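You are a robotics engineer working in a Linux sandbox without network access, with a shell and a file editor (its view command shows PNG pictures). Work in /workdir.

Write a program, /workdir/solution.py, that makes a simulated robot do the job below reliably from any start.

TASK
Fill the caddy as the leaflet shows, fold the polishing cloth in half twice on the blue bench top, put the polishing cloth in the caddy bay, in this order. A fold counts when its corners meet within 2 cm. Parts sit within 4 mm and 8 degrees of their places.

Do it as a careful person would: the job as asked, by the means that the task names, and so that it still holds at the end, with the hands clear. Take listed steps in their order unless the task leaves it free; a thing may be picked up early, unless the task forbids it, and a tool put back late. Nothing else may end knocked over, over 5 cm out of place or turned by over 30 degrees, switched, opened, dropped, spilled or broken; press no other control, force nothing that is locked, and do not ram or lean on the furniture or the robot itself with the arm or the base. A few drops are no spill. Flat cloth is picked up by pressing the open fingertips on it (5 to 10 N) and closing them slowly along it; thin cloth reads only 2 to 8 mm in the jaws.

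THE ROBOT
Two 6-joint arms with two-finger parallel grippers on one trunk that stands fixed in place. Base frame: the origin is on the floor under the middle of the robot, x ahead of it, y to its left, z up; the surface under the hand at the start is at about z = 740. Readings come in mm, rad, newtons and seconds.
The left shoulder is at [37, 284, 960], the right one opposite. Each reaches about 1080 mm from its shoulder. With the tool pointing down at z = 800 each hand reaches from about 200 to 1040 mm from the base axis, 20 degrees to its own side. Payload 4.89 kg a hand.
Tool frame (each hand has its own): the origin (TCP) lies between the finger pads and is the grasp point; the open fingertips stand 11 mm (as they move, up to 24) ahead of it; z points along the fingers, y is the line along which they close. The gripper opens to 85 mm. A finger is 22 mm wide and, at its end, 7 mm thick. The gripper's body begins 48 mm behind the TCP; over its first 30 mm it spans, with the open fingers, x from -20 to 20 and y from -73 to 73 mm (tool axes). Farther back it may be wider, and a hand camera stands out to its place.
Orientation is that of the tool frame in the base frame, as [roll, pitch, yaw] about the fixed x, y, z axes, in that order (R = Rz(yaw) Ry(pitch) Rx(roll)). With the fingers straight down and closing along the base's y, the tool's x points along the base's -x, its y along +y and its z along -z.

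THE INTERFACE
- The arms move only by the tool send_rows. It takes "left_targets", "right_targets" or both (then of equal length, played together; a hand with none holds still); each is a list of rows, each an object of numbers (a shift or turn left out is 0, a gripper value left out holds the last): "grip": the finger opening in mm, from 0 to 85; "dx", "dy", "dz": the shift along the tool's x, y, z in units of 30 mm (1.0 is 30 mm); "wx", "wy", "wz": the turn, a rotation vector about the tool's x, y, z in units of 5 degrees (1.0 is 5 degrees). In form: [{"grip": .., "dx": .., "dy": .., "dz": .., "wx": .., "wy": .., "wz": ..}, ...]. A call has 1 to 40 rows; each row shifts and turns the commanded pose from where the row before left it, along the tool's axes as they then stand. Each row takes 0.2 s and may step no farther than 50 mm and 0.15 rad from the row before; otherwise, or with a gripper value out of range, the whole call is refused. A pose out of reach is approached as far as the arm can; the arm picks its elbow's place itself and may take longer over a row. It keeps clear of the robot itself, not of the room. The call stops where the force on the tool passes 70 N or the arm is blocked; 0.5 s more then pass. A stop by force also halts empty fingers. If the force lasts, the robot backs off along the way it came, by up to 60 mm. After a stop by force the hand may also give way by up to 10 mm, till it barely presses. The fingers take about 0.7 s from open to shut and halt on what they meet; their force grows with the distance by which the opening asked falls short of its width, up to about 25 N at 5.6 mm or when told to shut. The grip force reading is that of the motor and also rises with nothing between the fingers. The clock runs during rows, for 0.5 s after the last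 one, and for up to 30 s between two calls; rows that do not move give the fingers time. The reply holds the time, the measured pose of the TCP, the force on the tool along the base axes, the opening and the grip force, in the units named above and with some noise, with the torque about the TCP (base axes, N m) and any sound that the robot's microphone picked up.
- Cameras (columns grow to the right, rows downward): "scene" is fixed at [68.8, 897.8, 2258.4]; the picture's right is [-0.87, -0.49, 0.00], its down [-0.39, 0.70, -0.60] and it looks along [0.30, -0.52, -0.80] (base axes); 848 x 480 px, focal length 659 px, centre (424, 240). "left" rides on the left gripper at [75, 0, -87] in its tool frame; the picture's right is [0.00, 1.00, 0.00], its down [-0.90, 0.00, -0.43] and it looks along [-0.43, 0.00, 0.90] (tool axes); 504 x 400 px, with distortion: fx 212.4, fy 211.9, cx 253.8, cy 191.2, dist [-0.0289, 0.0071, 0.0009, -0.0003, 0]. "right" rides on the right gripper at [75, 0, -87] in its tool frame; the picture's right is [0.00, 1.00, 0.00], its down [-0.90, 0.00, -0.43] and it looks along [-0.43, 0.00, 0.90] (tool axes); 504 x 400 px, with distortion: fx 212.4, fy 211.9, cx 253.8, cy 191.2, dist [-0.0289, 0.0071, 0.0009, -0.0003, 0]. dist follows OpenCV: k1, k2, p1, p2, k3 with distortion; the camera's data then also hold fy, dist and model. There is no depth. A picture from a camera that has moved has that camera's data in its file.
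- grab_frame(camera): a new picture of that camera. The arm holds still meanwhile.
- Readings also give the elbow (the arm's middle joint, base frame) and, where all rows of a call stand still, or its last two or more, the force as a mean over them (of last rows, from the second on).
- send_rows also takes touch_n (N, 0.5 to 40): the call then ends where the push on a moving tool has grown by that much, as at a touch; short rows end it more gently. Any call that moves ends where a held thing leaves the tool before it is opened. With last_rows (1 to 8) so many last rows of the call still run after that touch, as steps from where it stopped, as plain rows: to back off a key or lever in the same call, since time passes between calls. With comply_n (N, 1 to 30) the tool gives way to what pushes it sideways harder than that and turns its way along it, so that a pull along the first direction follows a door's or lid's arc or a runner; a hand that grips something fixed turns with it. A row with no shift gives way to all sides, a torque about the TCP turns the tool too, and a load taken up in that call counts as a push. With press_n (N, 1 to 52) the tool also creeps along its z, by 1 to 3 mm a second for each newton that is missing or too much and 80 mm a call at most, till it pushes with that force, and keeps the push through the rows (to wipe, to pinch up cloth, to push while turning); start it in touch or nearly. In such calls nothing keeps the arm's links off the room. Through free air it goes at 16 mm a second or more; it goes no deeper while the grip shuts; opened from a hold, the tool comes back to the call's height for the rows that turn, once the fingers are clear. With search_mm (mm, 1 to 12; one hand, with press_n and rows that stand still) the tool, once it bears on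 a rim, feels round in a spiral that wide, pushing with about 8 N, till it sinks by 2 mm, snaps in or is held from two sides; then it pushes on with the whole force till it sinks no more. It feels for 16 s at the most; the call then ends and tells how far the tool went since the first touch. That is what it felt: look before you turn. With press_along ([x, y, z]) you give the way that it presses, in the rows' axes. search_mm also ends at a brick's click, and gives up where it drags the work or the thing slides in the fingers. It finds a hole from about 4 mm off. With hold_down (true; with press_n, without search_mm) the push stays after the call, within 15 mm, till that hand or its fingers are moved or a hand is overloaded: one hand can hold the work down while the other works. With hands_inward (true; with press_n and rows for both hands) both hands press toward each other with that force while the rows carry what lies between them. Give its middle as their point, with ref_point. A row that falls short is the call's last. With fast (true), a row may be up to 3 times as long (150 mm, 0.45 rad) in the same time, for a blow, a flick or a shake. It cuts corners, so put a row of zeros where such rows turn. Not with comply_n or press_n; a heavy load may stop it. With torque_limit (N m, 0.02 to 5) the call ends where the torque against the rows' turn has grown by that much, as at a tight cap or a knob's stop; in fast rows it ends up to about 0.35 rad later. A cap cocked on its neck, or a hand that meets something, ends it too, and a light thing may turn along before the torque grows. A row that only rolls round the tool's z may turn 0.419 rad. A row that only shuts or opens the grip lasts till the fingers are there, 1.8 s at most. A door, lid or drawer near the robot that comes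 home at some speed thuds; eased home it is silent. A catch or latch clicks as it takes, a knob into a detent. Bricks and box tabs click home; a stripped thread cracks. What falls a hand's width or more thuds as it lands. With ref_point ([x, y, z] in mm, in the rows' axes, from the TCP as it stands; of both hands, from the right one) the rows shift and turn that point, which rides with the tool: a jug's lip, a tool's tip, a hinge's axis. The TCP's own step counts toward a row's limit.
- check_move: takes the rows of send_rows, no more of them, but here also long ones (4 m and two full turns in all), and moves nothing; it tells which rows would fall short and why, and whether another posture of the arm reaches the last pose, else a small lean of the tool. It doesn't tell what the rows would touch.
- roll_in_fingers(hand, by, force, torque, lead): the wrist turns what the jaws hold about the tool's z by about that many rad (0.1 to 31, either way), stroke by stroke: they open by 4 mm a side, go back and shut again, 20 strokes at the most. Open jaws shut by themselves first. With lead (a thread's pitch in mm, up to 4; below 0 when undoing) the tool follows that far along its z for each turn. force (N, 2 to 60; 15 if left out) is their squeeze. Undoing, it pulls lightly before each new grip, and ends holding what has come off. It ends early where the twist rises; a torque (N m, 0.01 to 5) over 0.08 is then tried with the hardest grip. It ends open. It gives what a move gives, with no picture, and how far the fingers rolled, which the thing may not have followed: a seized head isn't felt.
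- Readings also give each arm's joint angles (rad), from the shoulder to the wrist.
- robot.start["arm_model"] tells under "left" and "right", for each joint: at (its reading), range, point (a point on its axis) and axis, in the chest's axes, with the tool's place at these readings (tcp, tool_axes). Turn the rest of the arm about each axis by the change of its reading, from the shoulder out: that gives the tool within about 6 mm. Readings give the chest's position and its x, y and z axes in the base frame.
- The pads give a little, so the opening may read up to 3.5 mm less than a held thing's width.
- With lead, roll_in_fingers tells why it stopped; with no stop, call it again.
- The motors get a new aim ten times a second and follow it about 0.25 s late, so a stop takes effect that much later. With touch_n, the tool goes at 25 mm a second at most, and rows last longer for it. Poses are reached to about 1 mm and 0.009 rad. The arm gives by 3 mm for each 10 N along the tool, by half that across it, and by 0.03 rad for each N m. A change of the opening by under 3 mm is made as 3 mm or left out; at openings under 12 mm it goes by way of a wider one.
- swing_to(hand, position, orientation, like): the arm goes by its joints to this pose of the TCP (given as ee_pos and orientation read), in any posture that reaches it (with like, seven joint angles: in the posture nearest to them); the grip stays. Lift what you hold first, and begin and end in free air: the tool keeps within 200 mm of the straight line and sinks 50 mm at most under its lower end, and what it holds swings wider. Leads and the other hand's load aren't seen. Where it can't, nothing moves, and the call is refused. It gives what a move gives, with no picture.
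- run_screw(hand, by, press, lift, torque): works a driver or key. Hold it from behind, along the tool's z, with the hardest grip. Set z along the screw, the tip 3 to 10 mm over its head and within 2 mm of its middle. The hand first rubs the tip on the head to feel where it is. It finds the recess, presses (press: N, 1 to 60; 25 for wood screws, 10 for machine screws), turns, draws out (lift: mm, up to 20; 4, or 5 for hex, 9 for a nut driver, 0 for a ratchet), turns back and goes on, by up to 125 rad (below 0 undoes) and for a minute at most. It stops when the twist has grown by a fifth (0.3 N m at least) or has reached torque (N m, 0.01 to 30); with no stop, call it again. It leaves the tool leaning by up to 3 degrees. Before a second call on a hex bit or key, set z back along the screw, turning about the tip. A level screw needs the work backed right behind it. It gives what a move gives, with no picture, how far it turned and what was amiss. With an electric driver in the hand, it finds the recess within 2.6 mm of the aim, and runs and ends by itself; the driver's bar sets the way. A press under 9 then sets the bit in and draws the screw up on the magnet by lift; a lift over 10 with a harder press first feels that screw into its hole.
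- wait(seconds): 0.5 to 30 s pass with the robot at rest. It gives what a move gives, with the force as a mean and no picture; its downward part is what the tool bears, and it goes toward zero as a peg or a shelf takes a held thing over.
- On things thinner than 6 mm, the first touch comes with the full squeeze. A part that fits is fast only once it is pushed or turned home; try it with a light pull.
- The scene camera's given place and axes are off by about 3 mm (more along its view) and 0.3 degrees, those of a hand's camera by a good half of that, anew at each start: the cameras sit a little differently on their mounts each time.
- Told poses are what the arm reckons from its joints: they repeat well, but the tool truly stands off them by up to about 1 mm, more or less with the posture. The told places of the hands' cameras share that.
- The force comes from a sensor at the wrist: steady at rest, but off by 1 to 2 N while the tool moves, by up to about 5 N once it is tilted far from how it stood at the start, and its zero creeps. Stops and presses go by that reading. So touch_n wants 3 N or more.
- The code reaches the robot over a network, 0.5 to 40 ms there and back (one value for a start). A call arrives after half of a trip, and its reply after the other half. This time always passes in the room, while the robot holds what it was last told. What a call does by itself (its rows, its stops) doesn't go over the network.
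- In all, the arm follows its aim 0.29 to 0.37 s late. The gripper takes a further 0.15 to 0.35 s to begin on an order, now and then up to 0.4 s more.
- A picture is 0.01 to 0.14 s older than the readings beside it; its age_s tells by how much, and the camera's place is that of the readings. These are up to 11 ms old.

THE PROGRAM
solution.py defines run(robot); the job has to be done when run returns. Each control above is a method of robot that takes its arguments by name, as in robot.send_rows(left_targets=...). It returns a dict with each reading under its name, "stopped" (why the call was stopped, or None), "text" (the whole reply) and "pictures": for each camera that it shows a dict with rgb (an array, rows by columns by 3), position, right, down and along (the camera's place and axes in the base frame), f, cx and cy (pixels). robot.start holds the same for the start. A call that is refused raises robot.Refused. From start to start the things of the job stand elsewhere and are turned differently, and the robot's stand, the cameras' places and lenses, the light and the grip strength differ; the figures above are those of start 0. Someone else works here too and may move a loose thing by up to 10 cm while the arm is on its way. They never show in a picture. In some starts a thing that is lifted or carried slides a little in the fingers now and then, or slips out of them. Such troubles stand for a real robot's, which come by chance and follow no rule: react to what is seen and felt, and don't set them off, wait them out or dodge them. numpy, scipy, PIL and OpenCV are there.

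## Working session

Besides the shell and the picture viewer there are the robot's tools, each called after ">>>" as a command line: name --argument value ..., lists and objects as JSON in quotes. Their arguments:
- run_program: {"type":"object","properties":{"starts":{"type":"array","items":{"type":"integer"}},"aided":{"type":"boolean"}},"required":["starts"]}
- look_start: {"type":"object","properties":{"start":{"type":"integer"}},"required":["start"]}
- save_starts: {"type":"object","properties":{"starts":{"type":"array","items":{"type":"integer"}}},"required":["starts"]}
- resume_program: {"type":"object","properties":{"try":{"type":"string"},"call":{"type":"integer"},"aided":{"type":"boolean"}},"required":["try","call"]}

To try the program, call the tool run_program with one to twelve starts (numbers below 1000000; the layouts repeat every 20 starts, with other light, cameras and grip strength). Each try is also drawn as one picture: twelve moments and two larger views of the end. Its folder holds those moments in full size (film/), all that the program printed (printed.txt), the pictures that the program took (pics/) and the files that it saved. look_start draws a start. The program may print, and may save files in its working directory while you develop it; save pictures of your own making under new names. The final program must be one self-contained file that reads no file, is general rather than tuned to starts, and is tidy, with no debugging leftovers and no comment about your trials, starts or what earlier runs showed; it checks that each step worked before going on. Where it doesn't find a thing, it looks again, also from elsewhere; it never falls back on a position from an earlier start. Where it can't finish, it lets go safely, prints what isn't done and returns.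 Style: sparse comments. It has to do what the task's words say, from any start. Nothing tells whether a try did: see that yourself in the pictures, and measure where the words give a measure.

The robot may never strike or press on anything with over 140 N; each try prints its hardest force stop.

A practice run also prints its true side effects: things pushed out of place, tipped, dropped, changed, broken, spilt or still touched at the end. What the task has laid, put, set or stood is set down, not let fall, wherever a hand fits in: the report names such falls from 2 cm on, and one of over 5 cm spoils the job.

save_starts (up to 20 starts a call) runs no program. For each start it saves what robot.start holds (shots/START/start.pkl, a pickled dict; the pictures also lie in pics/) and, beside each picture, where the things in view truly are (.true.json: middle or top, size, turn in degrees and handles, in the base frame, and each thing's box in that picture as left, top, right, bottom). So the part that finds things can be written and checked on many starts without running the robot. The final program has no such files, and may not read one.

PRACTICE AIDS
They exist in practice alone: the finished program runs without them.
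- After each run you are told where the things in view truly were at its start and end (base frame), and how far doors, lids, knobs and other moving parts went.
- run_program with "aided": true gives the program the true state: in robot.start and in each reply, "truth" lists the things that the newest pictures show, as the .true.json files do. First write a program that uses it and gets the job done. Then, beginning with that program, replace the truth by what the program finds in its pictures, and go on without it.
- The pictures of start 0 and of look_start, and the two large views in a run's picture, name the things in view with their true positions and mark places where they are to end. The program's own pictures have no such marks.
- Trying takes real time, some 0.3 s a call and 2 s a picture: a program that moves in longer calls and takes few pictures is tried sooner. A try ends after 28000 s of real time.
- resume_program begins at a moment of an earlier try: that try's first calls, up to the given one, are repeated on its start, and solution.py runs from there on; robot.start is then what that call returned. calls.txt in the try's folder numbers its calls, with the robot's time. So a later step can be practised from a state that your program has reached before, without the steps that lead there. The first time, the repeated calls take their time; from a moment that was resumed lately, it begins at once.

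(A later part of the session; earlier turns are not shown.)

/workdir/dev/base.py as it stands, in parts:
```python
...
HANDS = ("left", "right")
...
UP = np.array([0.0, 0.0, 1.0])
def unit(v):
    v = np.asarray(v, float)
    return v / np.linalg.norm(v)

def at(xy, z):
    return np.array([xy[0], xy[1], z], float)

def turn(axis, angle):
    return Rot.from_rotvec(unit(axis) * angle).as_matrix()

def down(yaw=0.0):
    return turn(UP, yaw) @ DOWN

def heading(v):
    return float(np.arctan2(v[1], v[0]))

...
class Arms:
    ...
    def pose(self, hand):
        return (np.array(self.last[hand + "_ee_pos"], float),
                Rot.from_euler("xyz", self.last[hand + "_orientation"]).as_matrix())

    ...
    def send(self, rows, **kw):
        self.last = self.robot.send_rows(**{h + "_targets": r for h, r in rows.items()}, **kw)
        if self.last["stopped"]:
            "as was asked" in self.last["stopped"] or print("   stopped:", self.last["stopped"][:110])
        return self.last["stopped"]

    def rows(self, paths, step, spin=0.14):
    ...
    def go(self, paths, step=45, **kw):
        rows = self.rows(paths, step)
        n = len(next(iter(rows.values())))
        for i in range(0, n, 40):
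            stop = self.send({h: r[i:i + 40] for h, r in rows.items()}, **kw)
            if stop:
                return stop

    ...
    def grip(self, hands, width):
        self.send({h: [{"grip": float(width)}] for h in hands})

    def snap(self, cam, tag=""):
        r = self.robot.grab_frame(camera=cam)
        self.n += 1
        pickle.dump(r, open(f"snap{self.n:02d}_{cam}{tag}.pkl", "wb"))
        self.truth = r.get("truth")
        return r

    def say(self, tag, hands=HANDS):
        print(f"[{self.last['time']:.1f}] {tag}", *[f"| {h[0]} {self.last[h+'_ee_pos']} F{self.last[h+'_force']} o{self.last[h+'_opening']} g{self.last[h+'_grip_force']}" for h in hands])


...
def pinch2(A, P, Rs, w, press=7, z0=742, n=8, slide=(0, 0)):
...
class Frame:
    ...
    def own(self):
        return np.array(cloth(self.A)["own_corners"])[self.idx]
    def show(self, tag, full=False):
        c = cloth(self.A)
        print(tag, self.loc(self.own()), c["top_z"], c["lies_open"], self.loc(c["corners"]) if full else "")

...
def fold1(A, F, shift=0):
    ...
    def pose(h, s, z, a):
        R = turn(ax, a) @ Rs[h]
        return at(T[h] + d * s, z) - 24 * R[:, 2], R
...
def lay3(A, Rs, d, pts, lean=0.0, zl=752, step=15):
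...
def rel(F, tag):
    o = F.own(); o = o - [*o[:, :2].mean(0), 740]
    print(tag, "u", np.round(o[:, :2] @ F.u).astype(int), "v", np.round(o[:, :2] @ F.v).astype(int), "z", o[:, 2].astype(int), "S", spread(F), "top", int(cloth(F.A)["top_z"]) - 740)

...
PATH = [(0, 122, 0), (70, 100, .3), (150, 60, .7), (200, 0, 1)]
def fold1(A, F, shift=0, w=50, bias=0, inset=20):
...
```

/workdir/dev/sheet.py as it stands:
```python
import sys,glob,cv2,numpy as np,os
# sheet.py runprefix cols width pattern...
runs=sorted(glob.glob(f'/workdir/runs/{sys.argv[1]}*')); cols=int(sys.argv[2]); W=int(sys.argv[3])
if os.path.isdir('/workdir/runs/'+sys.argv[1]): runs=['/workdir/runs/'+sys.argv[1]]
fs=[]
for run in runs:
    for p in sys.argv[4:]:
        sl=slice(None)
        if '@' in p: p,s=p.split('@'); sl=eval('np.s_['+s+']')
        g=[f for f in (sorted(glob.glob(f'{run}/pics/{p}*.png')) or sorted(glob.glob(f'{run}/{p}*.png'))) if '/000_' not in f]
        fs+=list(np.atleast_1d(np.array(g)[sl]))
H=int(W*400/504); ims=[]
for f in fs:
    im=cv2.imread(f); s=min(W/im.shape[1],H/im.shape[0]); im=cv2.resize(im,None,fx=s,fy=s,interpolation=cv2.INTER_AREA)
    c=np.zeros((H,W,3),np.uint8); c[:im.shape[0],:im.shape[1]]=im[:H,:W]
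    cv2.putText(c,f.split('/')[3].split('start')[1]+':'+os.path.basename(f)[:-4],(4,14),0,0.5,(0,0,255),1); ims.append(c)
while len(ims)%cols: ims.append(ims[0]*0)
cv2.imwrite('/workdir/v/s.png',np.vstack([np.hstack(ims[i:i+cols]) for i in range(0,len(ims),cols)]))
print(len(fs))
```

>>> run_program --starts '[3,7,10,19,1]' --aided true

```text
start 3: the program ran to its end; ended at 143 s after 53 calls; force stops 0; side effects: none; picture: runs/009_start3/film.png
truly, at the start (base frame, mm): grey caddy middle [636.0, -294.0, 755.0], turned 22.0 degrees; polish bottle middle [883.0, -221.0, 789.0], turned -125.0 degrees; felt dauber middle [652.0, 457.0, 772.0], turned 155.0 degrees; felt dauber middle [817.0, 297.0, 772.0], turned -178.0 degrees; hole gauge middle [827.0, -65.0, 771.0], turned -159.0 degrees; polishing cloth middle [628.0, 109.0, 741.0], its own corners [[510.0, 301.0, 741.0], [439.0, -10.0, 741.0], [746.0, -78.0, 741.0], [817.0, 227.0, 742.0]], 99% lying open; blue bench top top [770.0, 50.0, 740.0], turned 90.0 degrees; caddy bay top [649.0, -324.0, 744.0], turned -158.0 degrees
truly, at the end (base frame, mm): grey caddy middle [636.0, -294.0, 755.0], turned 22.0 degrees; polish bottle middle [883.0, -221.0, 789.0], turned -125.0 degrees; felt dauber middle [652.0, 457.0, 772.0], turned 155.0 degrees; felt dauber middle [817.0, 297.0, 772.0], turned -178.0 degrees; hole gauge middle [827.0, -65.0, 771.0], turned -159.0 degrees; polishing cloth middle [489.0, 157.0, 746.0], its own corners [[413.0, 108.0, 741.0], [406.0, 97.0, 745.0], [407.0, 101.0, 742.0], [416.0, 103.0, 741.0]], 22% lying open; blue bench top top [770.0, 50.0, 740.0], turned 90.0 degrees; caddy bay top [649.0, -324.0, 744.0], turned -158.0 degrees
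pinch [763.2, 763.0] [2.4, 2.4]
fold1 u [-1 -2  2  0] v [ 160 -159  158 -159] z [3 2 1 1] S 319.0 top 9
pinch [758.7, 758.2] [4.3, 3.5]
fold2 u [ 1 -3  6 -4] v [ 6 -4  0 -3] z [1 5 1 2] S 12.1 top 31
D
edge u [ 1 -3  6 -4] v [ 6 -5  1 -3] z [0 5 1 2] S 13.2 top 29
clamp 70.5
clamped u [ 1 -3  6 -4] v [ 6 -5  1 -3] z [0 5 1 2] S 13.2 top 29
hang u [ 1 -3  6 -4] v [ 6 -5  1 -3] z [0 5 1 2] S 13.2 top 29
laid u [ 1 -3  6 -4] v [ 6 -5  1 -3] z [1 5 1 2] S 12.8 top 28
 [[-212,-53,1],[-217,-65,5],[-208,-58,1],[-217,-63,2]] 768.0 0.21 [[-217,-65,5],[-62,-43,1],[-82,79,17],[-237,54,2]]
edge u [ 1 -3  5 -4] v [ 6 -5  2 -3] z [1 5 1 2] S 12.8 top 28
clamp 69.9
clamped u [ 1 -3  5 -4] v [ 6 -5  2 -3] z [1 5 1 2] S 12.8 top 28
hang u [ 1 -3  5 -4] v [ 6 -5  2 -3] z [1 5 1 2] S 12.8 top 28
laid u [ 1 -3  5 -3] v [ 6 -6  2 -2] z [1 5 1 2] S 13.6 top 27
 [[-209,-50,1],[-213,-63,5],[-205,-55,1],[-213,-59,2]] 767.0 0.22 [[-213,-63,5],[-58,-43,1],[-75,81,16],[-231,58,1]]

start 7: the program ran to its end; ended at 138 s after 53 calls; force stops 0; side effects: none; picture: runs/009_start7/film.png
truly, at the start (base frame, mm): grey caddy middle [599.0, -231.0, 755.0], turned -62.0 degrees; polish bottle middle [901.0, -98.0, 789.0], turned 137.0 degrees; felt dauber middle [763.0, 364.0, 772.0], turned -79.0 degrees; felt dauber middle [840.0, 361.0, 772.0], turned -126.0 degrees; hole gauge middle [797.0, -82.0, 771.0], turned -82.0 degrees; polishing cloth middle [644.0, 174.0, 741.0], its own corners [[528.0, 367.0, 741.0], [454.0, 58.0, 741.0], [759.0, -14.0, 741.0], [835.0, 290.0, 742.0]], 99% lying open; blue bench top top [770.0, 100.0, 740.0], turned 90.0 degrees; caddy bay top [570.0, -247.0, 744.0], turned 118.0 degrees; leaflet middle [987.0, 161.0, 873.0], turned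 -93.0 degrees
truly, at the end (base frame, mm): grey caddy middle [599.0, -231.0, 755.0], turned -62.0 degrees; polish bottle middle [901.0, -98.0, 789.0], turned 137.0 degrees; felt dauber middle [763.0, 364.0, 772.0], turned -79.0 degrees; felt dauber middle [840.0, 361.0, 772.0], turned -126.0 degrees; hole gauge middle [797.0, -82.0, 771.0], turned -82.0 degrees; polishing cloth middle [503.0, 233.0, 749.0], its own corners [[432.0, 277.0, 741.0], [431.0, 249.0, 747.0], [432.0, 248.0, 744.0], [422.0, 274.0, 743.0]], 18% lying open; blue bench top top [770.0, 100.0, 740.0], turned 90.0 degrees; caddy bay top [570.0, -247.0, 744.0], turned 118.0 degrees
pinch [762.7, 762.6] [2.4, 2.4]
fold1 u [-1 -1  0  2] v [ 161 -158  158 -161] z [3 2 1 1] S 321.4 top 16
pinch [758.7, 757.9] [6.5, 4.1]
fold2 u [-18  12  -9  15] v [12 -4 -2 -6] z [1 6 3 3] S 37.6 top 40
E45
edge u [-6  5 -7  7] v [ 21 -11   4 -14] z [-25  -5 -23  -8] S 40.9 top 30
clamp 7.2
clamped u [ 17 -10   3 -10] v [ 17  -6   1 -11] z [-28  24 -23  21] S 62.6 top 38
hang u [ -9  11 -11  10] v [-16  17 -13  12] z [123 167 137 169] S 58.3 top 169
laid u [ -2   6 -11   8] v [ 16 -10   6 -12] z [1 7 2 3] S 30.2 top 32
 [[-236,39,1],[-228,13,7],[-245,29,2],[-226,11,3]] 772.0 0.19 [[-245,29,2],[-121,-65,18],[-58,8,12],[-177,113,18]]
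edge u [ 4 -2 -1 -1] v [ 20 -12   7 -15] z [-31  -6 -35  -9] S 41.7 top 29
clamp 7.2
clamped u [ 9 -8  5 -6] v [ 16  -7   3 -12] z [-29  22 -26  15] S 58.4 top 36
hang u [-17  11  -7  13] v [ -3  10 -15   7] z [130 165 133 166] S 47.6 top 166
laid u [ -1   5 -10   6] v [ 15 -12  10 -13] z [1 7 3 4] S 29.2 top 28
 [[-230,49,1],[-224,21,7],[-239,43,3],[-223,21,4]] 768.0 0.18 [[-239,43,3],[-137,-63,1],[-57,3,12],[-167,118,15]]

start 10: the program ran to its end; ended at 128 s after 55 calls; force stops 0; side effects: none; picture: runs/009_start10/film.png
truly, at the start (base frame, mm): grey caddy middle [582.0, -380.0, 755.0], turned -29.0 degrees; polish bottle middle [780.0, -424.0, 789.0], turned -14.0 degrees; felt dauber middle [636.0, 333.0, 772.0], turned 163.0 degrees; felt dauber middle [789.0, 242.0, 772.0], turned -28.0 degrees; hole gauge middle [770.0, -254.0, 771.0], turned -159.0 degrees; polishing cloth middle [587.0, 38.0, 741.0], its own corners [[486.0, 239.0, 741.0], [388.0, -63.0, 741.0], [688.0, -158.0, 741.0], [786.0, 139.0, 742.0]], 99% lying open; blue bench top top [720.0, -50.0, 740.0], turned 90.0 degrees; caddy bay top [566.0, -408.0, 744.0], turned 151.0 degrees; leaflet middle [935.0, -33.0, 873.0], turned -95.0 degrees
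truly, at the end (base frame, mm): grey caddy middle [582.0, -380.0, 755.0], turned -29.0 degrees; polish bottle middle [780.0, -424.0, 789.0], turned -14.0 degrees; felt dauber middle [636.0, 333.0, 772.0], turned 163.0 degrees; felt dauber middle [789.0, 242.0, 772.0], turned -28.0 degrees; hole gauge middle [770.0, -254.0, 771.0], turned -159.0 degrees; polishing cloth middle [455.0, 81.0, 744.0], its own corners [[371.0, 147.0, 741.0], [370.0, 139.0, 746.0], [365.0, 136.0, 744.0], [368.0, 144.0, 743.0]], 26% lying open; blue bench top top [720.0, -50.0, 740.0], turned 90.0 degrees; caddy bay top [566.0, -408.0, 744.0], turned 151.0 degrees
pinch [762.9, 762.8] [2.2, 2.2]
fold1 u [ 0 -3  3  0] v [ 160 -159  158 -159] z [3 3 1 1] S 318.8 top 8
pinch [758.7, 758.2] [5.9, 4.8]
fold2 u [-5  2 -2  5] v [ 4  2 -1 -5] z [1 6 3 4] S 13.7 top 34
E75
edge u [ 2  0 -1 -1] v [ 7 -3  2 -6] z [-20 -10 -20 -20] S 13.7 top 25
clamp 69.9
clamped u [ 2  0 -1 -1] v [ 7 -3  2 -6] z [-20 -10 -20 -20] S 13.7 top 25
hang u [ 2  0 -1 -1] v [ 7 -3  2 -6] z [-20 -10 -20 -20] S 13.7 top 25
laid u [ 1  2 -1 -2] v [ 6 -1  2 -7] z [0 6 2 3] S 12.9 top 25
 [[-255,26,0],[-253,19,6],[-257,23,2],[-257,14,3]] 765.0 0.26 [[-257,23,2],[-179,-120,5],[-57,-49,2],[-119,94,15]]
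edge u [ 1  2 -1 -2] v [ 6 -1  2 -7] z [0 6 2 3] S 12.9 top 25
clamp 69.9
clamped u [ 1  2 -1 -2] v [ 6 -1  2 -7] z [0 6 2 3] S 12.9 top 25
hang u [ 1  2 -1 -2] v [ 6 -1  2 -7] z [0 6 2 3] S 12.9 top 25
laid u [ 1  2 -1 -2] v [ 6 -2  2 -6] z [1 6 3 4] S 12.9 top 25
 [[-239,36,1],[-237,28,6],[-241,32,3],[-241,23,4]] 765.0 0.26 [[-241,32,3],[-163,-111,5],[-40,-41,2],[-103,102,15]]

start 19: the program ran to its end; ended at 133 s after 53 calls; force stops 0; side effects: none; picture: runs/009_start19/film.png
truly, at the start (base frame, mm): grey caddy middle [564.0, -167.0, 755.0], turned -99.0 degrees; polish bottle middle [844.0, -149.0, 789.0], turned -124.0 degrees; felt dauber middle [785.0, 316.0, 772.0], turned -121.0 degrees; felt dauber middle [568.0, 418.0, 772.0], turned 7.0 degrees; hole gauge middle [760.0, -97.0, 771.0], turned -125.0 degrees; polishing cloth middle [566.0, 143.0, 741.0], its own corners [[446.0, 333.0, 741.0], [379.0, 22.0, 741.0], [686.0, -42.0, 741.0], [754.0, 263.0, 742.0]], 99% lying open; blue bench top top [720.0, 100.0, 740.0], turned 90.0 degrees; caddy bay top [532.0, -162.0, 744.0], turned 81.0 degrees; leaflet middle [953.0, 109.0, 873.0], turned -91.0 degrees
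truly, at the end (base frame, mm): grey caddy middle [564.0, -167.0, 755.0], turned -99.0 degrees; polish bottle middle [844.0, -149.0, 789.0], turned -124.0 degrees; felt dauber middle [785.0, 316.0, 772.0], turned -121.0 degrees; felt dauber middle [568.0, 418.0, 772.0], turned 7.0 degrees; hole gauge middle [760.0, -97.0, 771.0], turned -125.0 degrees; polishing cloth middle [437.0, 178.0, 747.0], its own corners [[334.0, 213.0, 729.0], [347.0, 168.0, 746.0], [350.0, 172.0, 743.0], [330.0, 204.0, 732.0]], 25% lying open; blue bench top top [720.0, 100.0, 740.0], turned 90.0 degrees; caddy bay top [532.0, -162.0, 744.0], turned 81.0 degrees
pinch [762.7, 762.6] [2.4, 2.4]
fold1 u [-1  0  0  2] v [ 161 -158  157 -160] z [3 2 1 1] S 321.6 top 14
pinch [758.6, 758.2] [6.4, 4.0]
fold2 u [-23  22 -19  20] v [ 5 -3 -2  0] z [1 7 3 4] S 46.1 top 38
E20
edge u [-11  11 -13  13] v [ 19 -17  11 -13] z [-19   4 -16   1] S 48.2 top 33
clamp 70.0
clamped u [-11  11 -13  13] v [ 19 -17  11 -13] z [-19   4 -16   1] S 48.2 top 33
hang u [-11  11 -13  13] v [ 19 -17  11 -13] z [-19   4 -16   1] S 48.2 top 33
laid u [-11  11 -13  13] v [ 22 -19  12 -15] z [-12   5  -9   2] S 49.6 top 33
 [[-243,17,-12],[-222,-25,5],[-245,7,-9],[-220,-20,2]] 773.0 0.25 [[-245,7,-9],[-139,-101,1],[-36,-7,9],[-149,102,17]]
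edge u [-12  11 -13  13] v [ 20 -19  11 -13] z [-21   3 -19  -1] S 51.2 top 33
clamp 70.4
clamped u [-12  11 -13  13] v [ 20 -19  11 -13] z [-21   3 -19  -1] S 51.2 top 33
hang u [-12  11 -13  13] v [ 20 -19  11 -13] z [-21   3 -19  -1] S 51.2 top 33
laid u [-11  11 -13  13] v [ 22 -19  12 -15] z [-11   6  -8   3] S 49.8 top 34
 [[-242,18,-11],[-219,-23,6],[-244,8,-8],[-217,-19,3]] 774.0 0.25 [[-244,8,-8],[-136,-98,1],[-35,-2,9],[-150,104,17]]

start 1: the program ran to its end; ended at 121 s after 53 calls; force stops 5, the hardest at 111 N; side effects: pk cloth is still touched; picture: runs/009_start1/film.png
truly, at the start (base frame, mm): grey caddy middle [595.0, -242.0, 755.0], turned 90.0 degrees; polish bottle middle [866.0, -219.0, 789.0], turned -121.0 degrees; felt dauber middle [648.0, 289.0, 772.0], turned 149.0 degrees; felt dauber middle [473.0, 336.0, 772.0], turned -162.0 degrees; hole gauge middle [878.0, -306.0, 771.0], turned -102.0 degrees; polishing cloth middle [689.0, 65.0, 741.0], its own corners [[569.0, 255.0, 741.0], [502.0, -56.0, 741.0], [809.0, -120.0, 741.0], [877.0, 185.0, 742.0]], 99% lying open; blue bench top top [770.0, 0.0, 740.0], turned 90.0 degrees; caddy bay top [627.0, -242.0, 744.0], turned -90.0 degrees
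truly, at the end (base frame, mm): grey caddy middle [595.0, -242.0, 755.0], turned 90.0 degrees; polish bottle middle [866.0, -219.0, 789.0], turned -121.0 degrees; felt dauber middle [648.0, 289.0, 772.0], turned 149.0 degrees; felt dauber middle [473.0, 336.0, 772.0], turned -162.0 degrees; hole gauge middle [878.0, -306.0, 771.0], turned -102.0 degrees; polishing cloth middle [467.0, 105.0, 743.0], its own corners [[406.0, 68.0, 712.0], [496.0, 93.0, 745.0], [389.0, 23.0, 727.0], [393.0, 66.0, 714.0]], 27% lying open; blue bench top top [770.0, 0.0, 740.0], turned 90.0 degrees; caddy bay top [627.0, -242.0, 744.0], turned -90.0 degrees
pinch [763.0, 762.6] [2.4, 2.4]
fold1 u [-1 -1  1  2] v [ 159 -159  159 -159] z [3 2 1 1] S 318.7 top 8
pinch [758.9, 758.1] [4.1, 4.3]
fold2 u [-12  -1  -8  22] v [ 16   1  11 -28] z [1 5 3 1] S 55.5 top 25
F45
edge u [-6 -4 -7 18] v [ 17  -1  12 -29] z [-26  -6 -17 -10] S 54.3 top 25
   stopped: stopped in row 8 (right hand): the force on the tool passed its limit at 81 N (the readings are from after the
clamp 47.6
clamped u [  0  -5 -11  17] v [ 17   0  11 -29] z [-14   2   4  -8] S 50.3 top 25
hang u [-26  80 -39 -16] v [  4  43  -5 -42] z [-31   5 -20 -13] S 131.3 top 26
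laid u [-30  85 -40 -14] v [  3  48  -6 -45] z [-25   5 -11  -1] S 137.4 top 25
 [[-284,-56,-25],[-169,-11,5],[-294,-65,-11],[-268,-104,-1]] 765.0 0.29 [[-268,-104,-1],[-128,-82,2],[-134,70,1],[-290,78,6]]
edge u [-22  75 -33 -20] v [  4  41  -3 -42] z [-40   5 -34 -16] S 127.5 top 24
   stopped: stopped in row 8 (right hand): the force on the tool passed its limit at 81 N (the readings are from after the
clamp 44.0
clamped u [-16  67 -27 -23] v [  2  46  -3 -44] z [-29   5 -27 -14] S 128.7 top 24
   stopped: stopped in row 5 (right hand): the force on the tool passed its limit at 90 N (the readings are from after the
hang u [-16  65 -28 -22] v [  2  48  -4 -46] z [-29   6 -27 -14] S 129.4 top 24
   stopped: stopped in row 4 (right hand): the force on the tool passed its limit at 111 N (the readings are from after th
   stopped: stopped in row 4 (right hand): the force on the tool passed its limit at 78 N (the readings are from after the
laid u [-16  67 -28 -23] v [  2  46  -3 -45] z [-28   5 -26 -13] S 129.1 top 24
 [[-277,-58,-28],[-195,-15,5],[-289,-63,-26],[-284,-106,-13]] 764.0 0.27 [[-284,-106,-13],[-147,-93,2],[-146,59,2],[-301,73,3]]
```

```bash
cd /workdir; python3 dev/sheet.py 009 5 350 '*@[0,1,2,3,-1]'
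```

```text
25
```

View /workdir/v/s.png

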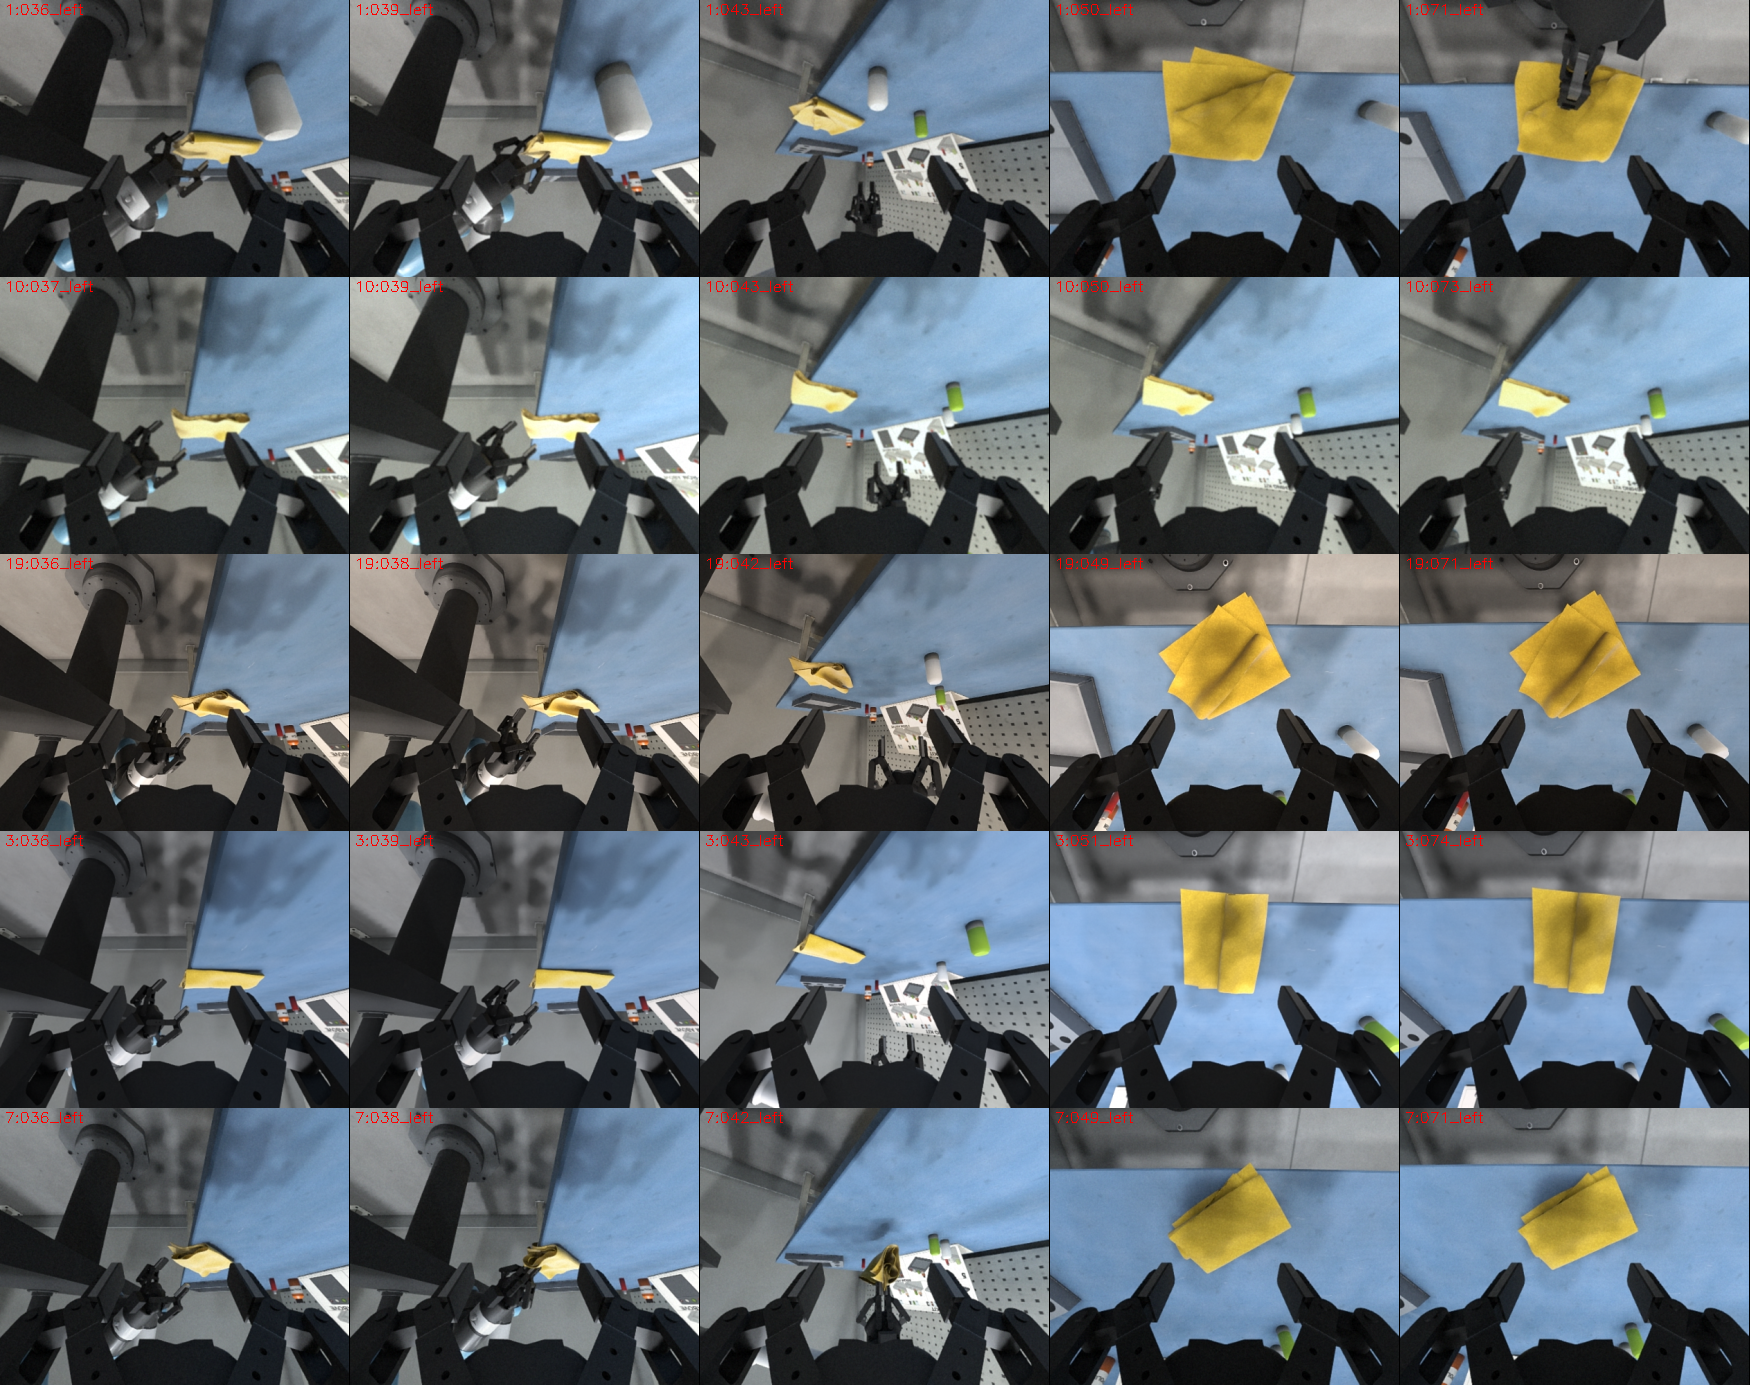

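```bash
cd /workdir
python3 - <<'EOF'
import re
s=open('dev/base.py').read()
s=s.replace('''        if self.last["stopped"]:
''','''        if "short" in self.last["text"]:
            print("   SHORT:", [l[:150] for l in self.last["text"].split("\\n") if "short" in l][0])
        if self.last["stopped"]:
''')
open('dev/base.py','w').write(s)
s=open('dev/sheet.py').read()
s=s.replace("im=cv2.imread(f); s=","im=cv2.imread(f)\n    if os.environ.get('CROP') and im.shape[1]==504: x0,y0,x1,y1=map(int,os.environ['CROP'].split(',')); im=im[y0:y1,x0:x1]\n    s=").replace("cv2.INTER_AREA","cv2.INTER_AREA if s<1 else cv2.INTER_CUBIC")
open('dev/sheet.py','w').write(s)
EOF
cat > dev/exp9.py <<'EOF'
def run(robot):
    A = Arms(robot); F = Frame(A)
    fold1(A, F, 30, bias=-2); F.show("f1", True)
    o = F.own()[:, :2]
    v = unit(o[0] + o[2] - o[1] - o[3]); u = np.array([v[1], -v[0]]); yaw = heading(u)
    c = o.mean(0) + 77 * u - 4 * v
    T = turn([0, 1, 0], -np.radians(8))
    Rs = {"left": down(yaw) @ T, "right": down(yaw + np.pi) @ T}
    P = {"left": c - 54 * u, "right": c + 54 * u}
    A.go({"left": [(at(P["left"] + 100 * v - 30 * u, 870), Rs["left"])], "right": [(at(P["right"] - 100 * v + 30 * u, 870), Rs["right"])]})
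    pinch2(A, P, Rs, 74, z0=748)
    rel(F, "pinched"); A.snap("left"); A.snap("right")
    A.go({h: [(at(P[h], 800), Rs[h]), (at(P[h], 915), Rs[h])] for h in HANDS}, step=15)
    A.go({h: [(at(P[h] - 110 * v, 915), Rs[h])] for h in HANDS}, step=20)
    A.say("up"); rel(F, "up"); A.snap("left"); A.snap("right")
    E = lay3(A, Rs, v, PATH, 0.45)
    print("err", [np.round(A.pose(h)[0] - E[h][0], 1) for h in HANDS])
    rel(F, "laid"); A.snap("left"); A.snap("right")
    A.grip(HANDS, 25)
    rel(F, "open")
    A.go({h: [(E[h][0] - 40 * E[h][1][:, 2], E[h][1]), (E[h][0] + 110 * UP - at(60 * v, 0), Rs[h])] for h in HANDS}, step=15)
    rel(F, "free"); A.snap("left")
EOF
cat dev/base.py dev/exp9.py > solution.py
```

```text
(no output)
```

>>> run_program --starts '[3,7,19,1]' --aided true

```text
start 3: the program ran to its end; ended at 55 s after 25 calls; force stops 0; side effects: none; picture: runs/010_start3/film.png
truly, at the start (base frame, mm): grey caddy middle [636.0, -294.0, 755.0], turned 22.0 degrees; polish bottle middle [883.0, -221.0, 789.0], turned -125.0 degrees; felt dauber middle [652.0, 457.0, 772.0], turned 155.0 degrees; felt dauber middle [817.0, 297.0, 772.0], turned -178.0 degrees; hole gauge middle [827.0, -65.0, 771.0], turned -159.0 degrees; polishing cloth middle [628.0, 109.0, 741.0], its own corners [[510.0, 301.0, 741.0], [439.0, -10.0, 741.0], [746.0, -78.0, 741.0], [817.0, 227.0, 742.0]], 99% lying open; blue bench top top [770.0, 50.0, 740.0], turned 90.0 degrees; caddy bay top [649.0, -324.0, 744.0], turned -158.0 degrees
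truly, at the end (base frame, mm): grey caddy middle [636.0, -294.0, 755.0], turned 22.0 degrees; felt dauber middle [652.0, 457.0, 772.0], turned 155.0 degrees; felt dauber middle [817.0, 297.0, 772.0], turned -178.0 degrees; polishing cloth middle [610.0, 140.0, 744.0], its own corners [[518.0, 89.0, 741.0], [523.0, 78.0, 746.0], [524.0, 78.0, 744.0], [522.0, 80.0, 743.0]], 26% lying open; blue bench top top [770.0, 50.0, 740.0], turned 90.0 degrees; leaflet middle [1009.0, 50.0, 873.0], turned -90.0 degrees
pinch [763.2, 762.9] [2.4, 2.4]
f1 [[-96,162,3],[-96,-158,2],[-93,160,1],[-94,-158,1]] 748.0 0.51 [[-96,-158,2],[60,-158,6],[62,154,1],[-96,162,3]]
pinch [758.5, 758.3] [6.5, 3.5]
pinched u [-1 -1  0  1] v [ 126 -125  124 -125] z [3 2 1 1] S 250.9 top 33
[48.8] up | l [532.3, 16.4, 915.6] F[0.6, -0.7, -0.1] o5.7 g3.9 | r [637.7, -7.9, 914.8] F[0.5, 0.7, -0.2] o3.5 g29.9
up u [-5  4  0  2] v [10 -7  1 -4] z [25 25 22 23] S 18.7 top 182
   SHORT: right hand out of reach, approached as far as the arm can: row 16 (row 16: joint 3 at its end (1 is at the shoulder); short by 15.0 mm and 0.035 rad)
err [array([ -9.8, -43.1,  49.9]), array([-13.5, -52.6,  61.1])]
laid u [-5  3  0  2] v [ 8 -4 -1 -3] z [1 6 3 4] S 14.8 top 98
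open u [-5  2  1  3] v [ 7 -3 -1 -3] z [1 6 3 4] S 13.1 top 26
   SHORT: right hand out of reach, approached as far as the arm can: row 1 (row 1: joint 3 at its end (1 is at the shoulder); short by 12.0 mm and 0.017 rad)
free u [-5  2  1  3] v [ 7 -3 -1 -3] z [1 6 3 4] S 13.1 top 26

start 7: the program ran to its end; ended at 47 s after 25 calls; force stops 0; side effects: none; picture: runs/010_start7/film.png
truly, at the start (base frame, mm): grey caddy middle [599.0, -231.0, 755.0], turned -62.0 degrees; polish bottle middle [901.0, -98.0, 789.0], turned 137.0 degrees; felt dauber middle [763.0, 364.0, 772.0], turned -79.0 degrees; felt dauber middle [840.0, 361.0, 772.0], turned -126.0 degrees; hole gauge middle [797.0, -82.0, 771.0], turned -82.0 degrees; polishing cloth middle [644.0, 174.0, 741.0], its own corners [[528.0, 367.0, 741.0], [454.0, 58.0, 741.0], [759.0, -14.0, 741.0], [835.0, 290.0, 742.0]], 99% lying open; blue bench top top [770.0, 100.0, 740.0], turned 90.0 degrees; caddy bay top [570.0, -247.0, 744.0], turned 118.0 degrees; leaflet middle [987.0, 161.0, 873.0], turned -93.0 degrees
truly, at the end (base frame, mm): grey caddy middle [599.0, -231.0, 755.0], turned -62.0 degrees; polish bottle middle [901.0, -98.0, 789.0], turned 137.0 degrees; felt dauber middle [763.0, 364.0, 772.0], turned -79.0 degrees; hole gauge middle [797.0, -82.0, 771.0], turned -82.0 degrees; polishing cloth middle [620.0, 152.0, 752.0], its own corners [[540.0, 131.0, 741.0], [568.0, 120.0, 745.0], [573.0, 116.0, 744.0], [543.0, 122.0, 743.0]], 20% lying open; blue bench top top [770.0, 100.0, 740.0], turned 90.0 degrees; caddy bay top [570.0, -247.0, 744.0], turned 118.0 degrees; leaflet middle [987.0, 161.0, 873.0], turned -93.0 degrees
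pinch [762.7, 762.7] [2.4, 2.4]
f1 [[-96,162,3],[-94,-157,1],[-95,157,1],[-88,-161,1]] 756.0 0.51 [[-94,-157,1],[54,-157,1],[62,155,1],[-96,162,3]]
pinch [758.9, 757.7] [7.2, 3.6]
pinched u [-8  5 -6 10] v [ 127 -123  124 -127] z [3 2 1 1] S 254.7 top 35
[41.5] up | l [550.5, 81.2, 915.4] F[3.3, 0.0, -0.1] o4.3 g39.5 | r [656.3, 57.2, 914.6] F[-1.6, 1.0, -0.5] o3.6 g40.1
up u [-20  16 -14  18] v [13 -7 -2 -3] z [24 32 21 26] S 41.8 top 182
   SHORT: right hand out of reach, approached as far as the arm can: row 11 (row 11: joint 3 at its end (1 is at the shoulder); short by 4.0 mm and 0.0 rad)
err [array([-22.1, -98.4,  83.9]), array([ -23.2, -101.9,   85. ])]
laid u [-18  12 -12  18] v [ 5 -1 -3 -1] z [1 4 2 4] S 37.3 top 124
open u [-18  12 -13  18] v [ 5  1 -3 -2] z [1 5 3 4] S 36.4 top 44
   SHORT: right hand out of reach, approached as far as the arm can: row 1 (row 1: joint 3 at its end (1 is at the shoulder); short by 14.0 mm and 0.035 rad)
free u [-18  12 -13  18] v [ 5  1 -3 -2] z [1 5 3 4] S 36.4 top 44

start 19: the program ran to its end; ended at 53 s after 25 calls; force stops 0; side effects: none; picture: runs/010_start19/film.png
truly, at the start (base frame, mm): grey caddy middle [564.0, -167.0, 755.0], turned -99.0 degrees; polish bottle middle [844.0, -149.0, 789.0], turned -124.0 degrees; felt dauber middle [785.0, 316.0, 772.0], turned -121.0 degrees; felt dauber middle [568.0, 418.0, 772.0], turned 7.0 degrees; hole gauge middle [760.0, -97.0, 771.0], turned -125.0 degrees; polishing cloth middle [566.0, 143.0, 741.0], its own corners [[446.0, 333.0, 741.0], [379.0, 22.0, 741.0], [686.0, -42.0, 741.0], [754.0, 263.0, 742.0]], 99% lying open; blue bench top top [720.0, 100.0, 740.0], turned 90.0 degrees; caddy bay top [532.0, -162.0, 744.0],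 turned 81.0 degrees; leaflet middle [953.0, 109.0, 873.0], turned -91.0 degrees
truly, at the end (base frame, mm): grey caddy middle [564.0, -167.0, 755.0], turned -99.0 degrees; polish bottle middle [844.0, -149.0, 789.0], turned -124.0 degrees; felt dauber middle [785.0, 316.0, 772.0], turned -121.0 degrees; felt dauber middle [568.0, 418.0, 772.0], turned 7.0 degrees; hole gauge middle [760.0, -97.0, 771.0], turned -125.0 degrees; polishing cloth middle [558.0, 179.0, 745.0], its own corners [[464.0, 121.0, 741.0], [484.0, 114.0, 746.0], [487.0, 110.0, 744.0], [467.0, 115.0, 743.0]], 27% lying open; blue bench top top [720.0, 100.0, 740.0], turned 90.0 degrees; caddy bay top [532.0, -162.0, 744.0], turned 81.0 degrees; leaflet middle [953.0, 109.0, 873.0], turned -91.0 degrees
pinch [762.7, 762.6] [2.4, 2.4]
f1 [[-95,161,3],[-94,-159,2],[-94,157,1],[-91,-161,1]] 754.0 0.51 [[-94,-159,2],[52,-159,1],[64,153,1],[-95,161,3]]
pinch [758.6, 758.1] [6.4, 3.6]
pinched u [-8  6 -6  8] v [ 126 -123  124 -127] z [3 3 1 1] S 254.0 top 34
[46.6] up | l [473.4, 46.0, 915.2] F[1.0, 0.5, -1.2] o4.4 g39.7 | r [578.7, 24.4, 913.8] F[-0.1, 1.3, -0.5] o3.6 g39.7
up u [-13   9  -8  12] v [ 5 -4  0  0] z [25 31 22 23] S 25.2 top 182
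   SHORT: right hand out of reach, approached as far as the arm can: row 17 (row 17: joint 3 at its end (1 is at the shoulder); short by 8.0 mm and 0.017 rad)
err [array([ -6.6, -34. ,  40.2]), array([ -7.8, -39.1,  46.4])]
laid u [-12   8  -8  12] v [ 3  2 -2 -3] z [1 6 3 4] S 25.7 top 83
open u [-13   9  -8  12] v [ 3  1 -2 -2] z [1 6 3 4] S 25.7 top 35
   SHORT: right hand out of reach, approached as far as the arm can: row 1 (row 1: joint 3 at its end (1 is at the shoulder); short by 14.0 mm and 0.035 rad)
free u [-13   9  -8  12] v [ 3  1 -2 -2] z [1 6 3 4] S 25.7 top 35

start 1: the program ran to its end; ended at 53 s after 25 calls; force stops 0; side effects: none; picture: runs/010_start1/film.png
truly, at the start (base frame, mm): grey caddy middle [595.0, -242.0, 755.0], turned 90.0 degrees; polish bottle middle [866.0, -219.0, 789.0], turned -121.0 degrees; felt dauber middle [648.0, 289.0, 772.0], turned 149.0 degrees; felt dauber middle [473.0, 336.0, 772.0], turned -162.0 degrees; hole gauge middle [878.0, -306.0, 771.0], turned -102.0 degrees; polishing cloth middle [689.0, 65.0, 741.0], its own corners [[569.0, 255.0, 741.0], [502.0, -56.0, 741.0], [809.0, -120.0, 741.0], [877.0, 185.0, 742.0]], 99% lying open; blue bench top top [770.0, 0.0, 740.0], turned 90.0 degrees; caddy bay top [627.0, -242.0, 744.0], turned -90.0 degrees
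truly, at the end (base frame, mm): grey caddy middle [595.0, -242.0, 755.0], turned 90.0 degrees; polish bottle middle [866.0, -219.0, 789.0], turned -121.0 degrees; felt dauber middle [648.0, 289.0, 772.0], turned 149.0 degrees; felt dauber middle [473.0, 336.0, 772.0], turned -162.0 degrees; hole gauge middle [878.0, -306.0, 771.0], turned -102.0 degrees; polishing cloth middle [676.0, 70.0, 750.0], its own corners [[583.0, 41.0, 741.0], [612.0, 27.0, 746.0], [613.0, 26.0, 744.0], [587.0, 32.0, 743.0]], 20% lying open; blue bench top top [770.0, 0.0, 740.0], turned 90.0 degrees; caddy bay top [627.0, -242.0, 744.0], turned -90.0 degrees; leaflet middle [981.0, 61.0, 873.0], turned -86.0 degrees
pinch [762.9, 762.6] [2.4, 3.6]
f1 [[-97,161,3],[-93,-157,2],[-95,158,1],[-91,-159,1]] 757.0 0.52 [[-93,-157,2],[50,-156,1],[61,155,1],[-97,161,3]]
pinch [759.0, 758.1] [8.4, 4.1]
pinched u [-7  6 -6  7] v [ 127 -125  125 -128] z [3 2 1 1] S 255.2 top 34
[47.4] up | l [597.4, -30.0, 913.6] F[0.6, -0.1, 0.4] o4.8 g24.2 | r [702.5, -50.5, 915.2] F[0.3, 0.9, -0.1] o4.1 g14.6
up u [-17  15 -13  15] v [12 -7 -1 -4] z [22 27 20 22] S 37.9 top 180
   SHORT: right hand out of reach, approached as far as the arm can: row 14 (row 14: joint 3 at its end (1 is at the shoulder); short by 7.0 mm and 0.017 rad)
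err [array([-13.4, -62.8,  68.2]), array([-15.2, -70.1,  68.9])]
laid u [-18  14 -13  16] v [ 7 -2 -2 -2] z [1 6 3 4] S 35.0 top 107
open u [-17  14 -12  15] v [ 6 -2 -2 -2] z [1 6 3 4] S 33.7 top 35
   SHORT: right hand out of reach, approached as far as the arm can: row 1 (row 1: joint 3 at its end (1 is at the shoulder); short by 13.0 mm and 0.017 rad)
free u [-17  14 -12  15] v [ 6 -2 -2 -2] z [1 6 3 4] S 33.7 top 35
```

```bash
cd /workdir; CROP=100,70,400,310 python3 dev/sheet.py 010 7 280 '*'
```

```text
28
```

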